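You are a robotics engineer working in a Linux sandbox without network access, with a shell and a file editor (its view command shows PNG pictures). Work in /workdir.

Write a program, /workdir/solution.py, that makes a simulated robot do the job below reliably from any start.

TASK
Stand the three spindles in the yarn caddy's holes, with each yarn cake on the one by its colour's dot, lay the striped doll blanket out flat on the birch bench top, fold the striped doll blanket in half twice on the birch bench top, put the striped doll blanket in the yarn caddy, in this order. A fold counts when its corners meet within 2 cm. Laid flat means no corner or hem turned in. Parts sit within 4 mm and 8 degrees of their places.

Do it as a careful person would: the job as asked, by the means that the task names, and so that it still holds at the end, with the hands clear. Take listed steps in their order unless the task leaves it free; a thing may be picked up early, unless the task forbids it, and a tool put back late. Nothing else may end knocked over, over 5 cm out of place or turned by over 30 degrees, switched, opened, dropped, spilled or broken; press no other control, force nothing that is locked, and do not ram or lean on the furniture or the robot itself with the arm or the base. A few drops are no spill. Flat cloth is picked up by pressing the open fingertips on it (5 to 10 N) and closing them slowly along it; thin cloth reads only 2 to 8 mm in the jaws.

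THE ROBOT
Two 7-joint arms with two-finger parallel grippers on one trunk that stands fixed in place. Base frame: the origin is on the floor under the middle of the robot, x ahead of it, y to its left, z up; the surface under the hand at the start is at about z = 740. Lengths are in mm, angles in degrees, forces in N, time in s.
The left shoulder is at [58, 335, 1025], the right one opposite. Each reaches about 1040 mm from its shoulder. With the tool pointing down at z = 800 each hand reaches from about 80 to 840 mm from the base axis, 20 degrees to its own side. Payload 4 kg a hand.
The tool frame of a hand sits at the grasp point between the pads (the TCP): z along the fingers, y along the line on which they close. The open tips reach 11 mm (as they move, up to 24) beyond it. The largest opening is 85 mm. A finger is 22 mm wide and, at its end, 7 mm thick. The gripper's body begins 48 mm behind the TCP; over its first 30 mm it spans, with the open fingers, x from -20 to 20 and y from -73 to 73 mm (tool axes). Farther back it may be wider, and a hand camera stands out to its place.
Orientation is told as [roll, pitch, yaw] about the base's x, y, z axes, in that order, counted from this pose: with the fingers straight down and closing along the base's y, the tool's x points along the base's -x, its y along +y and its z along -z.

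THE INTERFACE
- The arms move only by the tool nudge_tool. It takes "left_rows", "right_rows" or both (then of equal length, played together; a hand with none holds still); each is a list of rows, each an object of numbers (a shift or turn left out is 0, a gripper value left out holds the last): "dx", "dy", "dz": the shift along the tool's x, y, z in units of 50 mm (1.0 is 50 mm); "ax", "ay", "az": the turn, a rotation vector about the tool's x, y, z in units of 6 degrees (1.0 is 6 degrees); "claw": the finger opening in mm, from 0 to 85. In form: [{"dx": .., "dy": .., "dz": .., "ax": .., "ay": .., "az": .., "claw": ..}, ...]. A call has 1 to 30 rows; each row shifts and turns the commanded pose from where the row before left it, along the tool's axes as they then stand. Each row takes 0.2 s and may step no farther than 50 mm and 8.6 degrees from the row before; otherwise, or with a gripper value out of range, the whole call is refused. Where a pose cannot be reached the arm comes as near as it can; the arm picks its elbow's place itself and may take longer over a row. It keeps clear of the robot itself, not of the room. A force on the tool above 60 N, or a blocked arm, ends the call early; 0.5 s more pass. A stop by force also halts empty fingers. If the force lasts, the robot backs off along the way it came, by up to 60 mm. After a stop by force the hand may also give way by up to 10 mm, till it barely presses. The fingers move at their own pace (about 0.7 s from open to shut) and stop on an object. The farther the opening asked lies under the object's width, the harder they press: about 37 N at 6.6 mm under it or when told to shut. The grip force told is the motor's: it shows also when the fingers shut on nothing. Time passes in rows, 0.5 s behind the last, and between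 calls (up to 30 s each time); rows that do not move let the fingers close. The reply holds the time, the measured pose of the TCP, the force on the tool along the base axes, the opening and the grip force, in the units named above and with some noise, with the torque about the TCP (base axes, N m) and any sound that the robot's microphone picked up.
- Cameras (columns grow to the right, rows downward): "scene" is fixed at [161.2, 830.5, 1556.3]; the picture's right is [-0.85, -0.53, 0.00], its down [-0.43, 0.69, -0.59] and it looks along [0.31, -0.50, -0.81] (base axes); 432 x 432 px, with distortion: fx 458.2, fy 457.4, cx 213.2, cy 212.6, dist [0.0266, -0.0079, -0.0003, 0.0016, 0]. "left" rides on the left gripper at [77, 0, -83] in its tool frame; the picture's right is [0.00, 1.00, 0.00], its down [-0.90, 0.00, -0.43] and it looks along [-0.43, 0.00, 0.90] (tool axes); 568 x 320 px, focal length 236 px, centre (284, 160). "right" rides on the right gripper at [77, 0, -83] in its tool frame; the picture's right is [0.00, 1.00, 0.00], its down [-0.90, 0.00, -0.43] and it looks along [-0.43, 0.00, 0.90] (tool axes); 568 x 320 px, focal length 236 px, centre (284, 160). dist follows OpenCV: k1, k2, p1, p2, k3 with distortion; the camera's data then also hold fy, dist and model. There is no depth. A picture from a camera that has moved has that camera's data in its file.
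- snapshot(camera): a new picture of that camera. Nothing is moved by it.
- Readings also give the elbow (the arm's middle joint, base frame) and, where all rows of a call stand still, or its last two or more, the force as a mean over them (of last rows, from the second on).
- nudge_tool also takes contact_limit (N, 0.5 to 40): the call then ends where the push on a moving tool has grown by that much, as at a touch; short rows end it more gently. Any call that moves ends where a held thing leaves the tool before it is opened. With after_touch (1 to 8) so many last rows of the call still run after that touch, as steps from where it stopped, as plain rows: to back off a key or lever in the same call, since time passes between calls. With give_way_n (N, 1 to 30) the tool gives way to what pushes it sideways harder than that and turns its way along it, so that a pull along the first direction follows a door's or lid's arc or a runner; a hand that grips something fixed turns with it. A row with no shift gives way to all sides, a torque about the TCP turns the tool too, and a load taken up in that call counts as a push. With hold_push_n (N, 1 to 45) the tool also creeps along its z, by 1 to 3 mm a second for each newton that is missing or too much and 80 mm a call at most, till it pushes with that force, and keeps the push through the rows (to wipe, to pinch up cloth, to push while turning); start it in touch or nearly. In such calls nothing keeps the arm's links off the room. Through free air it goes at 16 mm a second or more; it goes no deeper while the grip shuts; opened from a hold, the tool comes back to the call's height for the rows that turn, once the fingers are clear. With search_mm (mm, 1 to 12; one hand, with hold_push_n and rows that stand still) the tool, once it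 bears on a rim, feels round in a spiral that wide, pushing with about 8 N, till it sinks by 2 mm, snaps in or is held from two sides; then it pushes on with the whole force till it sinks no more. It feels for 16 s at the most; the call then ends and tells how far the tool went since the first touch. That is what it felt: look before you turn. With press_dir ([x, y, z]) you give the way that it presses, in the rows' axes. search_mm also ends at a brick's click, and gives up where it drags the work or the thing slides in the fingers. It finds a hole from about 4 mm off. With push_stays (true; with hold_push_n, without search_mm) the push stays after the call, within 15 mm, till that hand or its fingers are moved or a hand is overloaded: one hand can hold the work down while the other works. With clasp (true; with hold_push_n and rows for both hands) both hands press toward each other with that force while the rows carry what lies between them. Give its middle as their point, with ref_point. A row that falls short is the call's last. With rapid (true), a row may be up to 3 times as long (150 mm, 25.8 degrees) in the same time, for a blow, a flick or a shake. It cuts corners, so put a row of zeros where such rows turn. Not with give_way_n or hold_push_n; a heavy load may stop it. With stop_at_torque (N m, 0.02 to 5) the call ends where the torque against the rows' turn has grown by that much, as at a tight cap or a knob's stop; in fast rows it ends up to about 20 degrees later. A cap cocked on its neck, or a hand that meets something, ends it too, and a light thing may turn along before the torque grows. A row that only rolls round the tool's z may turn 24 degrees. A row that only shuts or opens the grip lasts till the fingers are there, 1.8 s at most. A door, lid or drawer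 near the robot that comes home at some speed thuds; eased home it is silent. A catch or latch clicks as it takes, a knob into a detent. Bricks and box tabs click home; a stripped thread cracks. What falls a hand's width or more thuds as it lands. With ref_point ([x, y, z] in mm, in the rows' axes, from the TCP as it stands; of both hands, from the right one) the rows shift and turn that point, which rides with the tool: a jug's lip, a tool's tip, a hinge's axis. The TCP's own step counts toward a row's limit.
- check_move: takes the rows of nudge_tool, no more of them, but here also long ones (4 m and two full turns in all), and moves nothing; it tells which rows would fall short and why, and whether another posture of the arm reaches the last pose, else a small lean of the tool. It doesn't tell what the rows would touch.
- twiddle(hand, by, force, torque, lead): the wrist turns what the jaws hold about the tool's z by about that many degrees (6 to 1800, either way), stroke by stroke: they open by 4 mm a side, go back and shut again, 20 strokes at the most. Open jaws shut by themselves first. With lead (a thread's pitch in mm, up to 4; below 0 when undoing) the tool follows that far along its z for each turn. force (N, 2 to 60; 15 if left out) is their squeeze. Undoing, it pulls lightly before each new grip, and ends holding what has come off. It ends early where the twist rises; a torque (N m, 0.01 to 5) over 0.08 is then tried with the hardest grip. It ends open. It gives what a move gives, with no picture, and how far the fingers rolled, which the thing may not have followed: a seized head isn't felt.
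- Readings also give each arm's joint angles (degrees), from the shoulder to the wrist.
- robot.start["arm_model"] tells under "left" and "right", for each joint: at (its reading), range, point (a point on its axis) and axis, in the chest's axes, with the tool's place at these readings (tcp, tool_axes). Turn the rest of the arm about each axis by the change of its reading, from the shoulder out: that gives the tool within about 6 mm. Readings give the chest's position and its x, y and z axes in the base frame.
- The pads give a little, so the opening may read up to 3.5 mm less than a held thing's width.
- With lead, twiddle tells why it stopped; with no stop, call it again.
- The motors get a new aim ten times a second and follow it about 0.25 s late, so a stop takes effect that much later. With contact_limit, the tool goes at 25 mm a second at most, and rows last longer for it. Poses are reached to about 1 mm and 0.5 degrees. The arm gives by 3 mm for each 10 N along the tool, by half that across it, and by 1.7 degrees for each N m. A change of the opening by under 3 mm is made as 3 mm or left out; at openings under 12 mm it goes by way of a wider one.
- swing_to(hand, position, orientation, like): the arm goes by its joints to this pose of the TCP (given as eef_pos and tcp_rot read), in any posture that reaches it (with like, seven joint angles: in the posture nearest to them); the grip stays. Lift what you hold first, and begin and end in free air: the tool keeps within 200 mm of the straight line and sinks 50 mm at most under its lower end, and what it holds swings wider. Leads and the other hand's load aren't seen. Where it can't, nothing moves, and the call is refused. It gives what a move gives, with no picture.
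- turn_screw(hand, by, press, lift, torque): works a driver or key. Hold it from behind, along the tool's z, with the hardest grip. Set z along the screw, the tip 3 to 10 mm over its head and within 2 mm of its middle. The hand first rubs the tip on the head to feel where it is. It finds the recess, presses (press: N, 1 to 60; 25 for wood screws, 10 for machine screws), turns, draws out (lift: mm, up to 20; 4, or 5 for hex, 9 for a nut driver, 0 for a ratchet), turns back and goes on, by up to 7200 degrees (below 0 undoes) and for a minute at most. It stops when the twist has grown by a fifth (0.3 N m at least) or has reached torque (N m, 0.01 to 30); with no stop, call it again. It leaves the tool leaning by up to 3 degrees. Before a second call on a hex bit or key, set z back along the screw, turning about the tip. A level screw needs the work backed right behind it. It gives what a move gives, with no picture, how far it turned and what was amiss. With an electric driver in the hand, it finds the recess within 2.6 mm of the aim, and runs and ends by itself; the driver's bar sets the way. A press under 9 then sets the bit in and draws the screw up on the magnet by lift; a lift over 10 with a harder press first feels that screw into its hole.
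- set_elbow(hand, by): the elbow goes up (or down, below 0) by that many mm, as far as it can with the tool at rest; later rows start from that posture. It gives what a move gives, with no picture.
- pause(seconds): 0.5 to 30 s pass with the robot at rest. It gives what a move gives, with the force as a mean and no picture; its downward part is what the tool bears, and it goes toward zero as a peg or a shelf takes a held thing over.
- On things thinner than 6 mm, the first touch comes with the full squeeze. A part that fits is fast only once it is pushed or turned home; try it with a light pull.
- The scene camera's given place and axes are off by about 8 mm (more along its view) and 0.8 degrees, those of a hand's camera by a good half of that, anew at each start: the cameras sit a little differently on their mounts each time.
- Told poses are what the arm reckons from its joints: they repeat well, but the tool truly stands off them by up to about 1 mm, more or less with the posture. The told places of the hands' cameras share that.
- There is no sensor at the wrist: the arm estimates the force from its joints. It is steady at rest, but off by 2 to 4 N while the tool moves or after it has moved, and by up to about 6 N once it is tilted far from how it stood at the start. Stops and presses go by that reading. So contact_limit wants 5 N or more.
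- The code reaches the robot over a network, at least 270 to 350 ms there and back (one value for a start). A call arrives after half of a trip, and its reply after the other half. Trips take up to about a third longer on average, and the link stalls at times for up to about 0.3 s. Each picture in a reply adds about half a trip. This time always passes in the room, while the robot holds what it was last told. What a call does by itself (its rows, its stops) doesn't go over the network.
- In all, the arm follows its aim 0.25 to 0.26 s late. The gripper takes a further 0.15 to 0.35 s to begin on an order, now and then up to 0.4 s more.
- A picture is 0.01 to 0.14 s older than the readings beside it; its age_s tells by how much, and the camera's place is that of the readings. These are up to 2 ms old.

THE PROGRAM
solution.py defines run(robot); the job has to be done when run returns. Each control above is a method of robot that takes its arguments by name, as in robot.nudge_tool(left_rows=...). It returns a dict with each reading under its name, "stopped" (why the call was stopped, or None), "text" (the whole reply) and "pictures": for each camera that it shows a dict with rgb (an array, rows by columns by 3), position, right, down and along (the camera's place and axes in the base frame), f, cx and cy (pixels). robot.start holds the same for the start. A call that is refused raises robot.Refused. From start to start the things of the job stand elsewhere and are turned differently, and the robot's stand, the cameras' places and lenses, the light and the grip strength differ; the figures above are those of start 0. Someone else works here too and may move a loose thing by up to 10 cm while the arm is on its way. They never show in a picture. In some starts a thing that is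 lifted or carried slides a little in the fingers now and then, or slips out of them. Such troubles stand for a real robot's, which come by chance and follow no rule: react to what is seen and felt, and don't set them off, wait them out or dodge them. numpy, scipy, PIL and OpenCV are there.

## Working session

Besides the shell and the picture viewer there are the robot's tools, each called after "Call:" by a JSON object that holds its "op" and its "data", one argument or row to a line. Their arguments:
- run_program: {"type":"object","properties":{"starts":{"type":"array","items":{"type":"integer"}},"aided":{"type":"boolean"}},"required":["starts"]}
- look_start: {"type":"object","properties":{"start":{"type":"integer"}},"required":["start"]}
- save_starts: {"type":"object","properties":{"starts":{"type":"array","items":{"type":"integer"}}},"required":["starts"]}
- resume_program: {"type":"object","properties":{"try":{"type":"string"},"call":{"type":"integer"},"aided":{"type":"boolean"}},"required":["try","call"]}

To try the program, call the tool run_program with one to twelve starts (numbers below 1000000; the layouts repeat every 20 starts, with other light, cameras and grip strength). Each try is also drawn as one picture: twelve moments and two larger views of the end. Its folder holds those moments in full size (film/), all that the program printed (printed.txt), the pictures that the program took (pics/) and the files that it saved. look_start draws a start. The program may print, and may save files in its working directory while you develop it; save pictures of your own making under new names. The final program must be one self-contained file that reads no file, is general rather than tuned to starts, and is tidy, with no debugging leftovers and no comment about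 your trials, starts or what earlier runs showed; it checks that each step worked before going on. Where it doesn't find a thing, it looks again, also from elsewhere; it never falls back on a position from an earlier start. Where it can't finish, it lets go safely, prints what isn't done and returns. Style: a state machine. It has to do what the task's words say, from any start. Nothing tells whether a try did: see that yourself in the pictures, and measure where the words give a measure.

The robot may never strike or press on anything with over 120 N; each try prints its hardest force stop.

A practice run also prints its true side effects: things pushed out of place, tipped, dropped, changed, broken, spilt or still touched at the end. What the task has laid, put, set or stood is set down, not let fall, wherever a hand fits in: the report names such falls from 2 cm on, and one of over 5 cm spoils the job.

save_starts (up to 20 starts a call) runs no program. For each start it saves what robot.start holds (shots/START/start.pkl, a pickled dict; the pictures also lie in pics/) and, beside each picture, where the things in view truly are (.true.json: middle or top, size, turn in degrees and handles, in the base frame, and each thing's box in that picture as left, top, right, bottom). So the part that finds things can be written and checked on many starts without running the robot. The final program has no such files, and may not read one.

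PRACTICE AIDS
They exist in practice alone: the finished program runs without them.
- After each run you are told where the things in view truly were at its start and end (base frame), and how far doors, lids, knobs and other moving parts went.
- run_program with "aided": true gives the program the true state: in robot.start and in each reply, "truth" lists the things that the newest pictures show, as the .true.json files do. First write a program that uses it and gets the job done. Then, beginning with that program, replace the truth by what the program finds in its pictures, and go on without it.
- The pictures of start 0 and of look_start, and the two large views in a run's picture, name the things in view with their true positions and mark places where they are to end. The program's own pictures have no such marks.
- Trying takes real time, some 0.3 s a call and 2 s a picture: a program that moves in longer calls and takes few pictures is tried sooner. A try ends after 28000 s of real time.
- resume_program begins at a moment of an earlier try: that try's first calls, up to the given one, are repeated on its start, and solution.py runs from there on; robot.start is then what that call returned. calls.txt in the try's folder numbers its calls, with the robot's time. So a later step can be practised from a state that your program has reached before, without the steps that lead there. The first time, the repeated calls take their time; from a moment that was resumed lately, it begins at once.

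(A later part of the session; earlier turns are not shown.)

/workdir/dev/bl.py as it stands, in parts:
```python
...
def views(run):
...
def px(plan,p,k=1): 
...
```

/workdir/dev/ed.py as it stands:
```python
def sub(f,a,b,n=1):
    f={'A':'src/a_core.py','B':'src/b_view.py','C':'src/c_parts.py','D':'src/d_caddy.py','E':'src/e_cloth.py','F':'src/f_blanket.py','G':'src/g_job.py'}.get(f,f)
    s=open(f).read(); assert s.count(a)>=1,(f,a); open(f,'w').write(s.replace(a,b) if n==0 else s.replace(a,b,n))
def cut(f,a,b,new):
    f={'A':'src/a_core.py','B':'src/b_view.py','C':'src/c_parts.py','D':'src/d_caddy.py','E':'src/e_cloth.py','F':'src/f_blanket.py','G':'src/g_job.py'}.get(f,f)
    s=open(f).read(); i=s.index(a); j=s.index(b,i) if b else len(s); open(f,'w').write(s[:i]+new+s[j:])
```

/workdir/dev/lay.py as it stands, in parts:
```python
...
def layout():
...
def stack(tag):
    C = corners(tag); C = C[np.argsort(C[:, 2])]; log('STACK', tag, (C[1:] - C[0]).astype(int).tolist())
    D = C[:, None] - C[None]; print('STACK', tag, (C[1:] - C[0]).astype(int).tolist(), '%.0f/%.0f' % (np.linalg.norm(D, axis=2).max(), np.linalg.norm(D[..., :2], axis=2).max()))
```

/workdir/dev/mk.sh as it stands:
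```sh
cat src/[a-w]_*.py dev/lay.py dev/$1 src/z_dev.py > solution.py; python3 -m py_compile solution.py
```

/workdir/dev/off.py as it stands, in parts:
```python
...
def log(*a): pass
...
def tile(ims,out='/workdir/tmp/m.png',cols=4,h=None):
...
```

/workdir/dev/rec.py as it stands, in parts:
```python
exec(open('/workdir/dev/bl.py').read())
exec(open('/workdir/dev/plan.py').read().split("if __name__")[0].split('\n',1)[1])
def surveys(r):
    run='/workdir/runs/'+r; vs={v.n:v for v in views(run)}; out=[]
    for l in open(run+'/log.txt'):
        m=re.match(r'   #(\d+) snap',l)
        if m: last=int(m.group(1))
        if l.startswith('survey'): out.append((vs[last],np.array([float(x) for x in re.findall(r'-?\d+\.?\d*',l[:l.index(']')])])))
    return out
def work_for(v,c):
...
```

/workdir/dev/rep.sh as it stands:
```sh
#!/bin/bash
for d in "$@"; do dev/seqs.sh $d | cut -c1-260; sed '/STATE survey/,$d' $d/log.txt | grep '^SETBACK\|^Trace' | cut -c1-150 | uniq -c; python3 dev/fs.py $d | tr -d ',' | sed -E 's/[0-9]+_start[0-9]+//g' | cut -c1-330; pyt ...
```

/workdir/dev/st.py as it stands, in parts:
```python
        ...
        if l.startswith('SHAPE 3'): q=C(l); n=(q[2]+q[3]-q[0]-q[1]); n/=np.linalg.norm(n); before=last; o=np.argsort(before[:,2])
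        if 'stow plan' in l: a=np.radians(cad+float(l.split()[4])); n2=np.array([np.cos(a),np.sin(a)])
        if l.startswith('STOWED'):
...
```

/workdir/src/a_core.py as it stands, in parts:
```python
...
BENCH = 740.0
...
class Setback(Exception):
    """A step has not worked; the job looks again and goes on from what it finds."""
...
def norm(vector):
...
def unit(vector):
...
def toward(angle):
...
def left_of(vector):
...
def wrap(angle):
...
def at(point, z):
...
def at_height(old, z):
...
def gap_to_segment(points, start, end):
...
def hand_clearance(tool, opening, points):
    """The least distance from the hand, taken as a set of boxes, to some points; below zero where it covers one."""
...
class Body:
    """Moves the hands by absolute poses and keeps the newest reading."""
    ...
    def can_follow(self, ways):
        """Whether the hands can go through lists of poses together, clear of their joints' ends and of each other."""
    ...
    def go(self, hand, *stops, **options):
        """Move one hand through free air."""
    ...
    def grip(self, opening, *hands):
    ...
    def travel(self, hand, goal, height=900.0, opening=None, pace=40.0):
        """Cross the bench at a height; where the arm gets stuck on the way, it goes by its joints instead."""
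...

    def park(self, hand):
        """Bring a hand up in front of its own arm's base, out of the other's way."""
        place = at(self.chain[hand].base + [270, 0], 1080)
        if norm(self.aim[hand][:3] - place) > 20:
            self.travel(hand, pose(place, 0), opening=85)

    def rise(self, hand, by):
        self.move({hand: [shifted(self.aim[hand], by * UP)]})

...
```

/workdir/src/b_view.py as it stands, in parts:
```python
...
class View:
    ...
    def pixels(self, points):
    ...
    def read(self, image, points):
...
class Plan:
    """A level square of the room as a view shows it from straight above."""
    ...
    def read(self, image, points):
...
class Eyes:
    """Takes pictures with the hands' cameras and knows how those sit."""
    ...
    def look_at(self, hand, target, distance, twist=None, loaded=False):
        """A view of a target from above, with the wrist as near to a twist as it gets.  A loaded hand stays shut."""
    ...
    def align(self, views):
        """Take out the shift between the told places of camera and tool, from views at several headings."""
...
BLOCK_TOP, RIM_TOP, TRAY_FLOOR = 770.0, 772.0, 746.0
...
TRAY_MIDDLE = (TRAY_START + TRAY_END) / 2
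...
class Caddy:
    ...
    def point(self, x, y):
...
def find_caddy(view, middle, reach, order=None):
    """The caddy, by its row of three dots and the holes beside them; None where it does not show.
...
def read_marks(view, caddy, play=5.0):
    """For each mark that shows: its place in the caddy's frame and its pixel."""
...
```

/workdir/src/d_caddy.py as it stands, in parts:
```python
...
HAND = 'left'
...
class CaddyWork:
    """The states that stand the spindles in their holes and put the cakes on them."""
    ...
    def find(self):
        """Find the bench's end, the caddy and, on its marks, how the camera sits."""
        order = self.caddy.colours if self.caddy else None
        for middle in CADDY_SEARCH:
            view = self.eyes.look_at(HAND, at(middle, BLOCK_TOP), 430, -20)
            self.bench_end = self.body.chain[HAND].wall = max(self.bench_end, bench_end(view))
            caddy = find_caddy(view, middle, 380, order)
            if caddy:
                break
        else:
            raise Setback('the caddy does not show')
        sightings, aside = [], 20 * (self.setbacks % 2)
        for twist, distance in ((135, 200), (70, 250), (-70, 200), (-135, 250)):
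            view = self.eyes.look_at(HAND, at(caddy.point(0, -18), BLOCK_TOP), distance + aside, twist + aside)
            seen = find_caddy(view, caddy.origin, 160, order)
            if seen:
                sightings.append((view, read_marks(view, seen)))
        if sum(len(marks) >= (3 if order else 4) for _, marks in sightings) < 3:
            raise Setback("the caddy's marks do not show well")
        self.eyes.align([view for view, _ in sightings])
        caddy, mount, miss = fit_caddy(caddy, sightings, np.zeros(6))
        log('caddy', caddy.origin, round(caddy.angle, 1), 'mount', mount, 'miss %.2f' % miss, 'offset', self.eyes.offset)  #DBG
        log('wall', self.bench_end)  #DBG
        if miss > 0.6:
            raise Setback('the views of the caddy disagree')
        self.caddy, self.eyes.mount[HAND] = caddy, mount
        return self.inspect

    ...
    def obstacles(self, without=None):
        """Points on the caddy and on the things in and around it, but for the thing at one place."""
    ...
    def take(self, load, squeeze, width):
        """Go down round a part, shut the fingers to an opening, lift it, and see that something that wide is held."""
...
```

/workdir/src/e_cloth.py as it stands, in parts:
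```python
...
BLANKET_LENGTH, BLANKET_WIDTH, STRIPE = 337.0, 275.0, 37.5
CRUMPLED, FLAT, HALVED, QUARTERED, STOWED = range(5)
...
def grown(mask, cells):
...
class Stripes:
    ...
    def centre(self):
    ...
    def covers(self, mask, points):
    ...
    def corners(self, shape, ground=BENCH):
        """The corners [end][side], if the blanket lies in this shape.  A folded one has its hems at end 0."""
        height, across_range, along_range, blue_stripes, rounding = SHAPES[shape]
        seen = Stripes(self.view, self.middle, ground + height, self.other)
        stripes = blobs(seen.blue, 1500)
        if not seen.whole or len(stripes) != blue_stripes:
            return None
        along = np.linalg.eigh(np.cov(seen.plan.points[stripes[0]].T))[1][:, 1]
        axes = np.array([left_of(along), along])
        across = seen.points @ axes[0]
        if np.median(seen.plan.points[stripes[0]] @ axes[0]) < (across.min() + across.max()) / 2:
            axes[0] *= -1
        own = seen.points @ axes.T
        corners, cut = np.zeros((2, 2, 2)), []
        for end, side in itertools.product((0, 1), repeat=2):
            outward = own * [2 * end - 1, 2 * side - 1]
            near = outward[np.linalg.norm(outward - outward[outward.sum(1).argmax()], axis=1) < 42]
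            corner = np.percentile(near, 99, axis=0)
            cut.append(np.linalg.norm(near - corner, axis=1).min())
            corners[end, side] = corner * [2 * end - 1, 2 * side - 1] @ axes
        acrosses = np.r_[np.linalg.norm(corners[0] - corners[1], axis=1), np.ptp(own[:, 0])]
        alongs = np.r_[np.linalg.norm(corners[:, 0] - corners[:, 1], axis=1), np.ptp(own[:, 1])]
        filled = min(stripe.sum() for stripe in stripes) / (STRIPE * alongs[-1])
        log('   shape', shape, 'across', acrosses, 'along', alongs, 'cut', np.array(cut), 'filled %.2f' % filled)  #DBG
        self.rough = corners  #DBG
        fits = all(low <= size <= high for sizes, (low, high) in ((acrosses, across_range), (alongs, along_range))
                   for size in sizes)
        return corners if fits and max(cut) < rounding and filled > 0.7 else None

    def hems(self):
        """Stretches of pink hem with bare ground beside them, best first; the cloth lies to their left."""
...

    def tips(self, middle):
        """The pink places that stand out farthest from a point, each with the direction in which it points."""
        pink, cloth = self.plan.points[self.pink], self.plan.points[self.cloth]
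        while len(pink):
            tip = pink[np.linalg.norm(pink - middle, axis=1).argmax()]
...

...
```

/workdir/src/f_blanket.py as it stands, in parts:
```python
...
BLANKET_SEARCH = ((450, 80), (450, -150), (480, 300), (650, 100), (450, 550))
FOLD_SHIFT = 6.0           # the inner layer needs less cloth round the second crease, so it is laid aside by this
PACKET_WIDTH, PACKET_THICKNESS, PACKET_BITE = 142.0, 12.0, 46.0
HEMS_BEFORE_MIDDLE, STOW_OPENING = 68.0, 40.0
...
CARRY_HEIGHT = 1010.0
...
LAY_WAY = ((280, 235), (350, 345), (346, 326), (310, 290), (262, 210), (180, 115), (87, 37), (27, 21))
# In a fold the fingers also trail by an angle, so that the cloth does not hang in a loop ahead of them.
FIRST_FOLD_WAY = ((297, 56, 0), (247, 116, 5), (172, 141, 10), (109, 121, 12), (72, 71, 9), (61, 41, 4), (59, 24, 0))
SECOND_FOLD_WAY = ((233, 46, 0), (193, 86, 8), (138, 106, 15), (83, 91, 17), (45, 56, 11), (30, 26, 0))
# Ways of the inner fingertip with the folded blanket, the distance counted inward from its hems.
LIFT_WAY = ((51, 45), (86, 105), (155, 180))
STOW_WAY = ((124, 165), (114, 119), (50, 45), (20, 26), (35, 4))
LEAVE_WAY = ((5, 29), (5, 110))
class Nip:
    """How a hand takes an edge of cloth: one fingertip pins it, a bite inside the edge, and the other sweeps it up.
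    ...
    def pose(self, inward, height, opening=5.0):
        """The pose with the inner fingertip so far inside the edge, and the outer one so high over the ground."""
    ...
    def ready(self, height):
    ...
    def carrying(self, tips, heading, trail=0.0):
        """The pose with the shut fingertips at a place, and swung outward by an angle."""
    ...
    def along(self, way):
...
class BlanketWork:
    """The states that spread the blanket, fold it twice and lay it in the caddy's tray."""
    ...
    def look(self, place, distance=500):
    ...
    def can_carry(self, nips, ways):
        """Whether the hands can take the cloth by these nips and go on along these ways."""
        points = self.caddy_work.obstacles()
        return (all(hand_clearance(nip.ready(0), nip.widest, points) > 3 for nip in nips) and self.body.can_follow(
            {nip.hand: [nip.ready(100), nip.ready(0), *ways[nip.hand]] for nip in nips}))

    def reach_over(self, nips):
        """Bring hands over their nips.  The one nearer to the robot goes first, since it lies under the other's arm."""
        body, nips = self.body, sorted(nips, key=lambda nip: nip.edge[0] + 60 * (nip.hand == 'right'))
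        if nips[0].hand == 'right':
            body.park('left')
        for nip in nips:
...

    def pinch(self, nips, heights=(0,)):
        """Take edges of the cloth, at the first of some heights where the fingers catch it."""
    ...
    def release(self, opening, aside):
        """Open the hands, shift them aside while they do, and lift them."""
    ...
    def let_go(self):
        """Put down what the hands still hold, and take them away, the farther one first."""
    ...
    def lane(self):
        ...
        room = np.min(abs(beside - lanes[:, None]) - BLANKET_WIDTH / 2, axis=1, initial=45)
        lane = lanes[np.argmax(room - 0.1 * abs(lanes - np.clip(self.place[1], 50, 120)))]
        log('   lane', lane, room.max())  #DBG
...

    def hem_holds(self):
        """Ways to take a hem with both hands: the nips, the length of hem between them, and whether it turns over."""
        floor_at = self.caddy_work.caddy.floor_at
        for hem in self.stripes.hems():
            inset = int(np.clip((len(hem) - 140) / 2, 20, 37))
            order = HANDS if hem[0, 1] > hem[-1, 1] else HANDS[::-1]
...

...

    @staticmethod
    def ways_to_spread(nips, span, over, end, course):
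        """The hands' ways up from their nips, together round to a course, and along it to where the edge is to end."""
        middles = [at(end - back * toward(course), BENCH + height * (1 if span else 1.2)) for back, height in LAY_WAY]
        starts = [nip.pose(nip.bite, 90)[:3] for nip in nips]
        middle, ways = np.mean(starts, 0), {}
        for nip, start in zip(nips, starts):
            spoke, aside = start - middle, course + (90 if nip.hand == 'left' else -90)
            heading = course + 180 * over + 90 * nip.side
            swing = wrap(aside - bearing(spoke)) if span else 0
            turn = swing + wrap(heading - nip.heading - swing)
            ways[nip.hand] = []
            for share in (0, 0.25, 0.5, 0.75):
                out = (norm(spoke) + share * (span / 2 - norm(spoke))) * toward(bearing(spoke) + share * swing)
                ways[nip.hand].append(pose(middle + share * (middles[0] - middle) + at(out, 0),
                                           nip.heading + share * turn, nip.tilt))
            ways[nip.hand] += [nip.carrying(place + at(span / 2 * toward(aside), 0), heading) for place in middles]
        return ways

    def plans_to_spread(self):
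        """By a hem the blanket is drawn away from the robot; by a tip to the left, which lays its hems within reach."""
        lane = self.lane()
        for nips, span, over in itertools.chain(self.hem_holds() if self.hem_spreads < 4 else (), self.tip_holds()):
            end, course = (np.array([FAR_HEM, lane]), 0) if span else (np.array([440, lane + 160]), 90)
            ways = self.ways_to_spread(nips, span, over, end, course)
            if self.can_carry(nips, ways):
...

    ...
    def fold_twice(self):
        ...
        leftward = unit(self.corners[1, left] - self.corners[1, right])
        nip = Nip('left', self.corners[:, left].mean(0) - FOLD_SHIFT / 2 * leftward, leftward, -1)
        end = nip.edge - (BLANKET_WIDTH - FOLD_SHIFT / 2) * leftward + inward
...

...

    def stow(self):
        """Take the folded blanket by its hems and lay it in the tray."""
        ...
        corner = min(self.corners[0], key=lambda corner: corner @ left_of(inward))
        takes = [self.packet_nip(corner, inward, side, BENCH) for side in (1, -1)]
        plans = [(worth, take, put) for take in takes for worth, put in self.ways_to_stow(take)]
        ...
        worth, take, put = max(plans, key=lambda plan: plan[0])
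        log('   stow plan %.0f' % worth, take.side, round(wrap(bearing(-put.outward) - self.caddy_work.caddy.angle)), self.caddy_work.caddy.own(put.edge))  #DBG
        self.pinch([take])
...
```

```bash
cd /workdir; for d in $(grep -l 'VARIANT [dhs]' runs/0*/log.txt); do echo $d; sed -n '/VARIANT [dhs]/,$p' $d | grep 'VARIANT\|^CLOTH\|^OPEN\|pinch\|SETB' | cut -c1-150; done; ls runs/023_start17/pics | tail -12
```

```text
runs/023_start1/log.txt
VARIANT diag46
CLOTH pinched [[362, -40, 747], [354, -48, 776], [369, -57, 762], [361, -46, 756]] open 0.25 top 776.0 spread 31.1/18.4
OPEN 7.6 32.7 [-2.1  2.8 14.8]
CLOTH carried [[471, 65, 967], [462, 58, 996], [478, 48, 986], [469, 60, 977]] open 0.12 top 996.0 spread 31.2/18.9
OPEN 6.9
CLOTH  [[347, -57, 743], [338, -67, 757], [344, -83, 748], [340, -67, 748]] open 0.27 top 774.0 spread 26.6/26.2
runs/023_start11/log.txt
VARIANT sidemid
CLOTH pinched [[363, -80, 743], [361, -59, 794], [355, -79, 758], [361, -83, 749]] open 0.23 top 794.0 spread 55.2/24.0
OPEN 13.2 34.3 [-0.8 -5.7 11.9]
CLOTH carried [[367, 4, 883], [354, 26, 928], [356, 5, 904], [361, 1, 894]] open 0.12 top 938.0 spread 51.7/26.0
OPEN 12.0
CLOTH  [[352, -105, 743], [346, -90, 758], [342, -104, 753], [349, -111, 749]] open 0.25 top 772.0 spread 23.0/21.2
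CLOTH before [[352, -105, 743], [346, -90, 758], [342, -104, 753], [349, -111, 749]] open 0.25 top 772.0 spread 23.0/21.2
VARIANT diag58
CLOTH pinched [[386, -74, 747], [365, -74, 786], [377, -71, 754], [385, -76, 751]] open 0.23 top 786.0 spread 44.3/21.0
OPEN 10.4 33.8 [-2.6 -1.  11.8]
CLOTH carried [[482, 29, 968], [462, 29, 1008], [474, 32, 976], [481, 27, 973]] open 0.13 top 1008.0 spread 44.7/20.0
OPEN 9.6
CLOTH  [[374, -95, 743], [349, -92, 772], [357, -101, 753], [371, -95, 748]] open 0.25 top 774.0 spread 38.4/25.2
runs/023_start13/log.txt
VARIANT hemmid
CLOTH pinched [[342, -5, 743], [357, -10, 777], [342, -13, 753], [339, -8, 747]] open 0.23 top 789.0 spread 37.5/18.1
OPEN 13.1 35.8 [-4.9  0.8 19.3]
CLOTH carried [[451, 1, 913], [465, -7, 952], [452, -11, 927], [446, 0, 918]] open 0.11 top 966.0 spread 42.2/20.2
OPEN 12.4
CLOTH  [[348, -19, 742], [339, -13, 757], [341, -29, 750], [342, -27, 745]] open 0.25 top 774.0 spread 18.7/16.1
CLOTH before [[348, -19, 742], [339, -13, 757], [341, -29, 750], [342, -27, 745]] open 0.25 top 774.0 spread 18.7/16.1
VARIANT side40
CLOTH pinched [[349, 2, 750], [347, 13, 790], [346, -9, 760], [347, -8, 754]] open 0.22 top 790.0 spread 41.7/22.0
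OPEN 14.0 33.2 [-1.  -4.9 16.3]
CLOTH carried [[345, 103, 919], [340, 111, 955], [342, 94, 930], [342, 96, 925]] open 0.13 top 956.0 spread 37.2/17.1
OPEN 12.4
CLOTH  [[355, -18, 743], [341, -16, 756], [347, -30, 748], [348, -29, 743]] open 0.23 top 784.0 spread 19.7/15.2
runs/023_start17/log.txt
VARIANT hem35
CLOTH pinched [[383, -36, 743], [386, -39, 786], [387, -43, 780], [381, -47, 771]] open 0.23 top 786.0 spread 43.2/11.2
OPEN 12.5 24.9 [-4.1  1.4 13.4]
CLOTH carried [[500, -33, 928], [502, -35, 972], [504, -40, 965], [498, -44, 955]] open 0.12 top 972.0 spread 44.1/11.2
OPEN 10.9
CLOTH  [[372, -36, 742], [354, -41, 771], [357, -46, 764], [361, -50, 758]] open 0.26 top 776.0 spread 34.5/18.7
123_left.json
123_left.png
125_left.json
125_left.png
135_left.json
135_left.png
138_left.json
138_left.png
144_scene.json
144_scene.png
149_left.json
149_left.png
```

```bash
cd /workdir; cat > dev/cv.py <<'E'
exec(open('/workdir/dev/bl.py').read())
# usage: cv.py TAG run...  hand pictures taken just before a "CLOTH TAG" line
ims=[]
for r in sys.argv[2:]:
    run='/workdir/runs/'+r; vs={v.n:v for v in views(run)}
    for l in open(run+'/log.txt'):
        m=re.match(r'   #(\d+) snap',l)
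        if m: last=int(m.group(1))
        if l.startswith('CLOTH '+sys.argv[1]) and last in vs:
            v=vs[last]; im=v.rgb.astype(np.uint8).copy()
            for q in v.C: cv2.circle(im,tuple(int(x) for x in v.pixels(q)),3,(0,255,0),-1)
            im=im[:,110:460].copy(); cv2.putText(im,r[9:]+' #%d'%last,(3,12),0,.45,(0,0,0)); ims.append(im)
tile(ims,cols=4)
E
python3 dev/cv.py carried 047_start22{0,1,3,4,6,7,8} 047_start231
```

```text
(no output)
```

View /workdir/tmp/m.png

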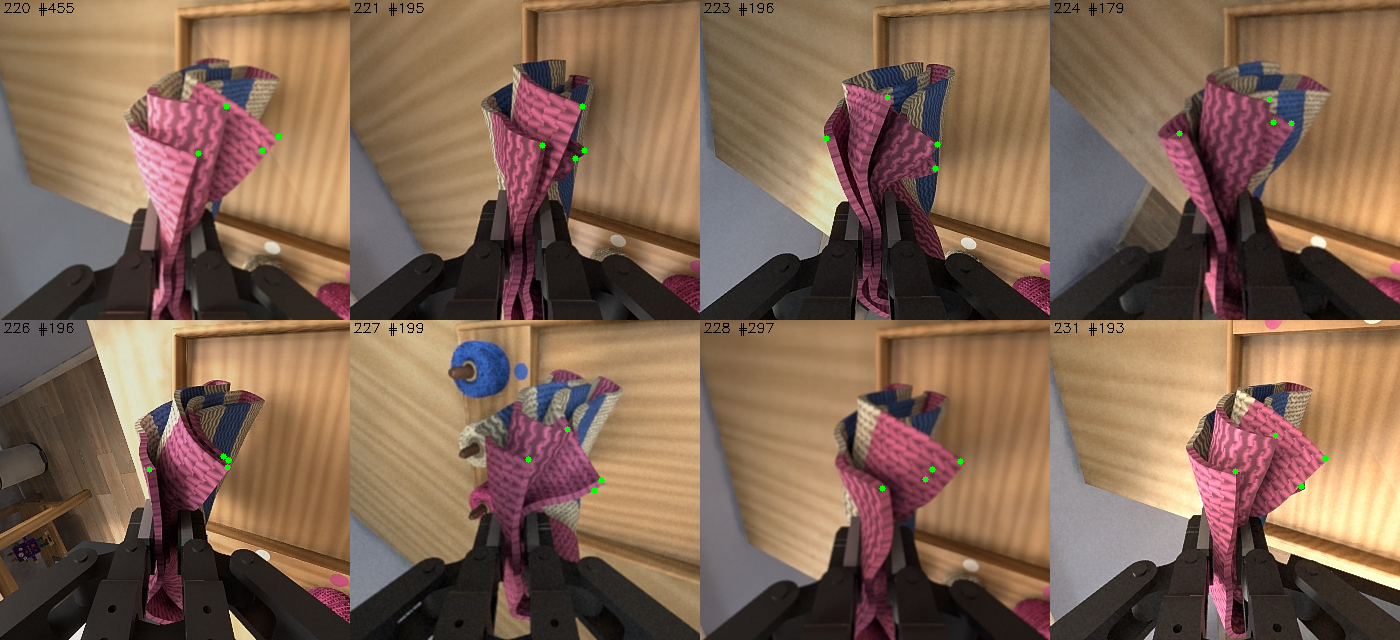

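```bash
cd /workdir; cp -r src tmp/src_047; python3 - <<'E'
exec(open('dev/ed.py').read())
# ---- caddy: the order of the dots comes from the close views
cut('D',"        sightings, aside = [], 20 * (self.setbacks % 2)","        self.eyes.align(",'''        sightings, aside = [], 20 * (self.setbacks % 2)
        for twist, distance in ((135, 200), (70, 250), (-70, 200), (-135, 250)):
            view = self.eyes.look_at(HAND, at(caddy.point(0, -18), BLOCK_TOP), distance + aside, twist + aside)
            seen = find_caddy(view, caddy.origin, 160, order)
            marks = read_marks(view, seen) if seen else []
            if len(marks) >= (3 if order else 5):
                caddy = seen
                sightings.append((view, marks, seen.colours))
        if len(sightings) < 3 or any(colours != caddy.colours for *_, colours in sightings):
            raise Setback("the caddy's marks do not show well")
        sightings = [sighting[:2] for sighting in sightings]
''')
# ---- stripes
sub('E','''        log('   shape', shape, 'across', acrosses, 'along', alongs, 'cut', np.array(cut), 'filled %.2f' % filled)  #DBG''',
'''        turned_back = (seen.pink & grown(seen.blue, 22)).sum()
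        log('   shape', shape, 'across', acrosses, 'along', alongs, 'cut', np.array(cut), 'filled %.2f' % filled, 'back', turned_back)  #DBG''')
sub('E',"return corners if fits and max(cut) < rounding and filled > 0.7 else None","return corners if fits and max(cut) < rounding and filled > 0.7 and turned_back < 100 else None")
sub('E','''    def tips(self, middle):''','''    def bands(self):
        """Straight stretches of any stripe, best first, each told like a hem by a line along one of its sides."""
        steps, stretches = np.arange(-240, 241, 3.0), []
        for mask, worth in ((self.pink, 1.0), (self.blue, 0.8)):
            depth = np.minimum(cv2.distanceTransform(mask.astype(np.uint8), cv2.DIST_L2, 5), 15)
            for angle in range(0, 180, 4):
                grid = self.centre() + steps[:, None, None] * toward(angle) + steps[:, None] * toward(angle + 90)
                inside = self.plan.read(depth, grid)
                total = np.cumsum(inside, 0)
                runs = total - np.maximum.accumulate(total * (inside < 8), 0)
                last, row = np.unravel_index(runs.argmax(), runs.shape)
                first = np.flatnonzero(runs[:last + 1, row] == 0).max(initial=0)
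                stretches.append((worth * runs.max(), grid[first, row], grid[last, row]))
        taken = []
        for _, start, end in sorted(stretches, key=lambda stretch: -stretch[0]):
            if norm(end - start) > 155 and all(gap_to_segment((start + end) / 2, *ends) > 25 for ends in taken):
                taken.append((start, end))
                line = start + np.arange(-8, norm(end - start) + 10)[:, None] * unit(end - start)
                side = STRIPE * left_of(unit(end - start))
                left, right = (self.covers(self.cloth, line + way * side).sum()
                               + 2 * self.covers(self.blue, line + 2 * way * side).sum() for way in (1, -1))
                yield line - side / 2 if left > right else line[::-1] + side / 2

    def tips(self, middle):''')
# ---- blanket
cut('F',"# In a fold the fingers also trail","# Ways of the inner fingertip",'''# In the second fold the fingers also trail by an angle, so that the inner layer does not hang in a loop ahead.
FIRST_FOLD_WAY = ((297, 56, 0), (247, 116, 0), (172, 141, 0), (105, 121, 0), (66, 71, 0), (54, 41, 0), (52, 24, 0))
SECOND_FOLD_WAY = ((235, 46, 0), (196, 86, 8), (141, 106, 15), (87, 91, 17), (49, 56, 11), (34, 26, 0))
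''')
sub('F',"FOLD_SHIFT = 6.0 ","FOLD_SHIFT = 4.0 ")
sub('F',"PACKET_WIDTH, PACKET_THICKNESS, PACKET_BITE = 142.0, 12.0, 46.0","PACKET_WIDTH, PACKET_THICKNESS, PACKET_BITE, NIP_FROM_CORNER = 142.0, 12.0, 46.0, 64.0\nSECOND_NIP = 0.5")
sub('F',"self.corners[:, left].mean(0) - FOLD_SHIFT / 2 * leftward","[1 - SECOND_NIP, SECOND_NIP] @ self.corners[:, left] - FOLD_SHIFT / 2 * leftward")
cut('F','''        points = self.caddy_work.obstacles()
        return (all(''',"    def reach_over",'''        points = self.caddy_work.obstacles()
        stops = {nip.hand: [nip.ready(100), nip.ready(0), nip.pose(nip.bite, 0), *ways[nip.hand]] for nip in nips}
        if 'left' not in stops:
            stops['left'] = [self.body.parked('left')] * len(stops['right'])
        return all(hand_clearance(nip.ready(0), nip.widest, points) > 3 for nip in nips) and self.body.can_follow(stops)

''')
cut('A',"    def park(self, hand):","    def rise(",'''    def parked(self, hand):
        """A pose high in front of the arm's base, out of the other hand's way."""
        return pose(at(self.chain[hand].base + [270, 0], 1080), 0)

    def park(self, hand):
        if norm((self.aim[hand] - self.parked(hand))[:3]) > 20:
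            self.travel(hand, self.parked(hand), opening=85)

''')
sub('F','''        """Ways to take a hem with both hands: the nips, the length of hem between them, and whether it turns over."""''',
'''        """Ways to take a hem, or else some stripe, with both hands: the nips, their span, and whether it turns over."""''')
sub('F',"for hem in self.stripes.hems():\n            inset","for hem in itertools.chain(self.stripes.hems(), self.stripes.bands()):\n            inset")
sub('F',"(1 if span else 1.2)","(1 if span else 1.1)")
sub('F',"if self.hem_spreads < 4 else ()","if self.hem_spreads < 5 else ()")
sub('F',"0.1 * abs(lanes - np.clip(self.place[1], 50, 120))","0.1 * abs(lanes - 60)")
cut('F',"    @staticmethod\n    def packet_nip","    def stow(self):",'''    @staticmethod
    def packet_nip(corner, inward, side, tilt, ground):
        """The nip on the hems of the folded blanket, given the corner where they all meet."""
        edge = corner + NIP_FROM_CORNER * left_of(inward)
        return Nip('left', edge, -inward, side, PACKET_BITE, PACKET_THICKNESS, tilt, ground)

    def ways_to_stow(self, take):
        """Nips at which the blanket can be set down in the tray, each with its worth."""
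        chain, caddy, points = self.body.chain['left'], self.caddy_work.caddy, self.caddy_work.obstacles()
        lift = take.along(LIFT_WAY)
        if not self.can_carry([take], {'left': lift}):
            return
        worth = min(chain.ease(take.pose(take.bite, 0)), 14) - abs(take.tilt) / 2
        for quarter, aside in itertools.product(range(4), (0, -25, 25)):
            inward = toward(caddy.angle + 90 * quarter)
            corner = caddy.point(0, TRAY_MIDDLE) - HEMS_BEFORE_MIDDLE * inward + (aside - PACKET_WIDTH / 2) * left_of(inward)
            put = self.packet_nip(corner, inward, take.side, take.tilt, TRAY_FLOOR)
            way = put.along(STOW_WAY)
            room = hand_clearance(way[-1], STOW_OPENING, points)
            ease = min(map(chain.ease, (at_height(way[0], CARRY_HEIGHT), *way[::2]))) if room > 2 else 0
            if ease > 4:
                turn = abs(wrap(chain.twist(way[0])) - wrap(chain.twist(lift[-1])))
                yield worth + min(ease, 18) + min(room, 10) - turn / 20 - abs(aside) / 5, put

''')
sub('F',"takes = [self.packet_nip(corner, inward, side, BENCH) for side in (1, -1)]","takes = [self.packet_nip(corner, inward, side, -side * tilt, BENCH) for side in (1, -1) for tilt in (0, 6, 11)]")
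sub('F',"% worth, take.side,","% worth, take.side, take.tilt,")
sub('dev/st.py',"float(l.split()[4])","float(l.split('[')[0].split()[-1])")
E
cat > tmp/t.py <<'E'
exec(open('/workdir/dev/rec.py').read())
ims=[]
for r,ks in (('047_start220',range(3,14)),('047_start222',range(4,16)),('047_start225',range(2,15))):
    S=surveys(r)
    for k in ks:
        v,c=S[k]; b=work_for(v,c); t0=time.time(); H=b.stripes.hems(); B=list(b.stripes.bands()); t1=time.time()
        plan=next(b.plans_to_spread(),None)
        p=Plan(v,b.place,748,230,230/120); im=p.rgb.astype(np.uint8).copy()
        for ls,col in ((H,(0,255,0)),(B,(0,0,0))):
            for l in ls: cv2.polylines(im,[np.array([px(p,q) for q in l[::6]])],False,col,1)
        for n in plan[0] if plan else (): cv2.arrowedLine(im,px(p,n.edge-34*n.outward),px(p,n.edge+8*n.outward),(255,255,0) if n.hand=='left' else (0,255,255),2,tipLength=.3)
        im=im[::-1,::-1].copy(); cv2.putText(im,r[9:]+':%d %.1f %.1f'%(k,t1-t0,time.time()-t1),(3,12),0,.45,(255,255,255)); ims.append(im)
tile(ims,cols=6)
E
python3 tmp/t.py
```

```text
(no output)
```

View /workdir/tmp/m.png

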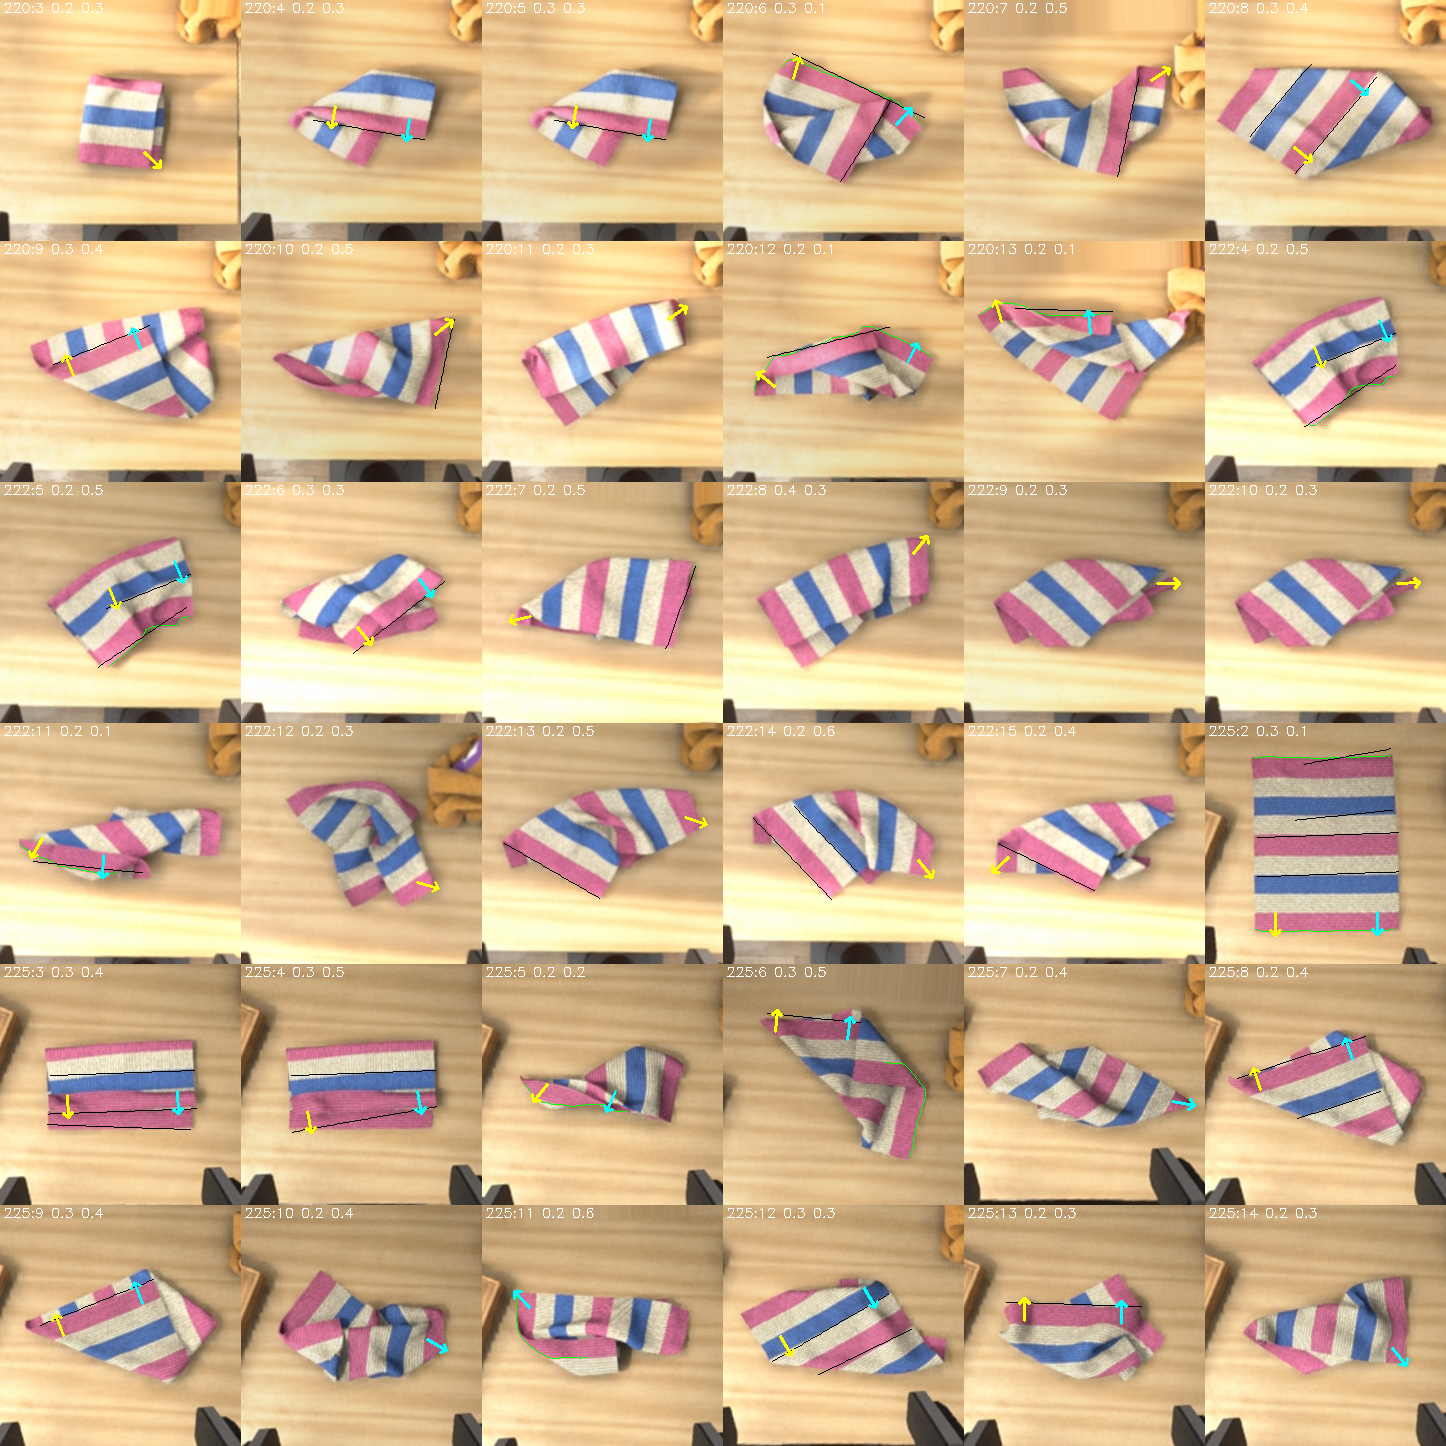

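```bash
cd /workdir; cat > dev/r5.py <<'E'
STARTS = [0, 1, 2, 3, 4, 5, 6, 7, 8, 11, 13, 17]
FOLDS = [(0.5, 0), (0.5, 22), (0.36, 0)]
STOWS = [(64, 46), (48, 46), (48, 38), (34, 44)]
SWEEP = 0
_fold = BlanketWork.fold
def fold(self, nips, ends, way, flick):
    if len(nips) == 2: return _fold(self, nips, ends, way, flick)
    nip, end = nips[0], ends[0]; back_dir = unit(nip.edge - end); inward = -left_of(back_dir)
    if inward @ (self.corners[1, 0] - self.corners[0, 0]) < 0: inward = -inward
    ways = [nip.carrying(at(end + back * back_dir - SWEEP * s * inward, BENCH + h), nip.heading, t) for (back, h, t), s in zip(way, (0, .3, .7, 1, .7, 0))]
    if not self.can_carry(nips, {'left': ways}): return False
    self.eyes.look('left'); C0 = corners('pre'); o = np.argsort(C0[:, :2] @ back_dir); r = o[:2][np.argsort(C0[o[:2], 2])]; l = o[2:][np.argsort(-C0[o[2:], 2])]; self.order = order = np.r_[r, l]
    def tr(tag):
        self.eyes.look('left'); C = corners(tag)
        if C is not None: log('TR', tag, np.c_[(C[order, :2] - C0[order[0], :2]) @ np.array([back_dir, inward]).T, C[order, 2] - 740].round().astype(int).tolist())
    self.pinch(nips); self.way_down = {'left': [ways[2], ways[0], nip.pose(27, 21)]}
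    self.body.go('left', *ways[:4], pace=25); tr('91')
    self.body.go('left', ways[4], pace=25); tr('56')
    self.body.go('left', ways[5], pace=25); tr('26')
    self.release(60, np.zeros(2))
    return True
BlanketWork.fold = fold
def run(robot):
    global PACKET_BITE, NIP_FROM_CORNER, SECOND_NIP, SWEEP
    body = Body(robot); eyes = Eyes(body); work = CaddyWork(body, eyes); bw = BlanketWork(body, eyes, work)
    k = STARTS.index(layout())
    SECOND_NIP, SWEEP = FOLDS[k % len(FOLDS)]; NIP_FROM_CORNER, PACKET_BITE = STOWS[k % len(STOWS)]
    kind = '%d/%d' % (NIP_FROM_CORNER, PACKET_BITE); log('KIND', SECOND_NIP, SWEEP, kind)
    body.park('right'); work.find()
    state = bw.survey; n = 0
    while state != bw.stow and n < 22:
        log('STATE', state.__name__); n += 1
        try: state = state()
        except Setback as e:
            log('SETBACK', e); state = bw.let_go
    if state != bw.stow: return
    order = bw.order; c = bw.corners
    for j in range(2):
        inward = unit(c[1].sum(0) - c[0].sum(0)); corner = min(c[0], key=lambda corner: corner @ left_of(inward))
        def rel(tag):
            C = corners(tag); R = np.c_[(C[order, :2] - corner) @ np.array([left_of(inward), inward]).T, C[order, 2] - 740]
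            D = np.linalg.norm(R[:, None] - R[None], axis=2); D2 = np.linalg.norm(R[:, None, :2] - R[None, :, :2], axis=2)
            log('REL', kind, tag, R.round().astype(int).tolist(), '%.0f/%.0f' % (D.max(), D2.max()))
        rel('before')
        try:
            take = max((bw.packet_nip(corner, inward, 1, -t, BENCH) for t in (0, 6, 11)), key=lambda t: min(body.chain['left'].ease(t.pose(t.bite, 0)), 14) - abs(t.tilt) / 2); d = PACKET_BITE - 46
            bw.shape = CRUMPLED; bw.pinch([take])
            body.go('left', *take.along([(a + d, b) for a, b in LIFT_WAY]), pace=25)
            way = take.along([(a + d, b) for a, b in STOW_WAY])
            body.travel('left', pose([460, 330, 1010], 0, way[0][4], way[0][5]), CARRY_HEIGHT, pace=25)
            body.travel('left', way[0], CARRY_HEIGHT, pace=25)
            eyes.look('left'); rel('carried')
            body.go('left', *way[1:], pace=25); bw.way_down = {}
            body.grip(STOW_OPENING, 'left')
            body.go('left', *[np.r_[stop, 50] for stop in take.along(LEAVE_WAY)], pace=25)
        except Setback as e:
            log('SETBACK', e); bw.let_go()
        bw.stripes = bw.look(bw.place); bw.stripes.rough = None; bw.stripes.corners(QUARTERED); rel('after')
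        c = bw.stripes.rough
        if c is None: break
        bw.place = c.mean((0, 1))
E
sh dev/mk.sh r5.py
```

```text
(no output)
```

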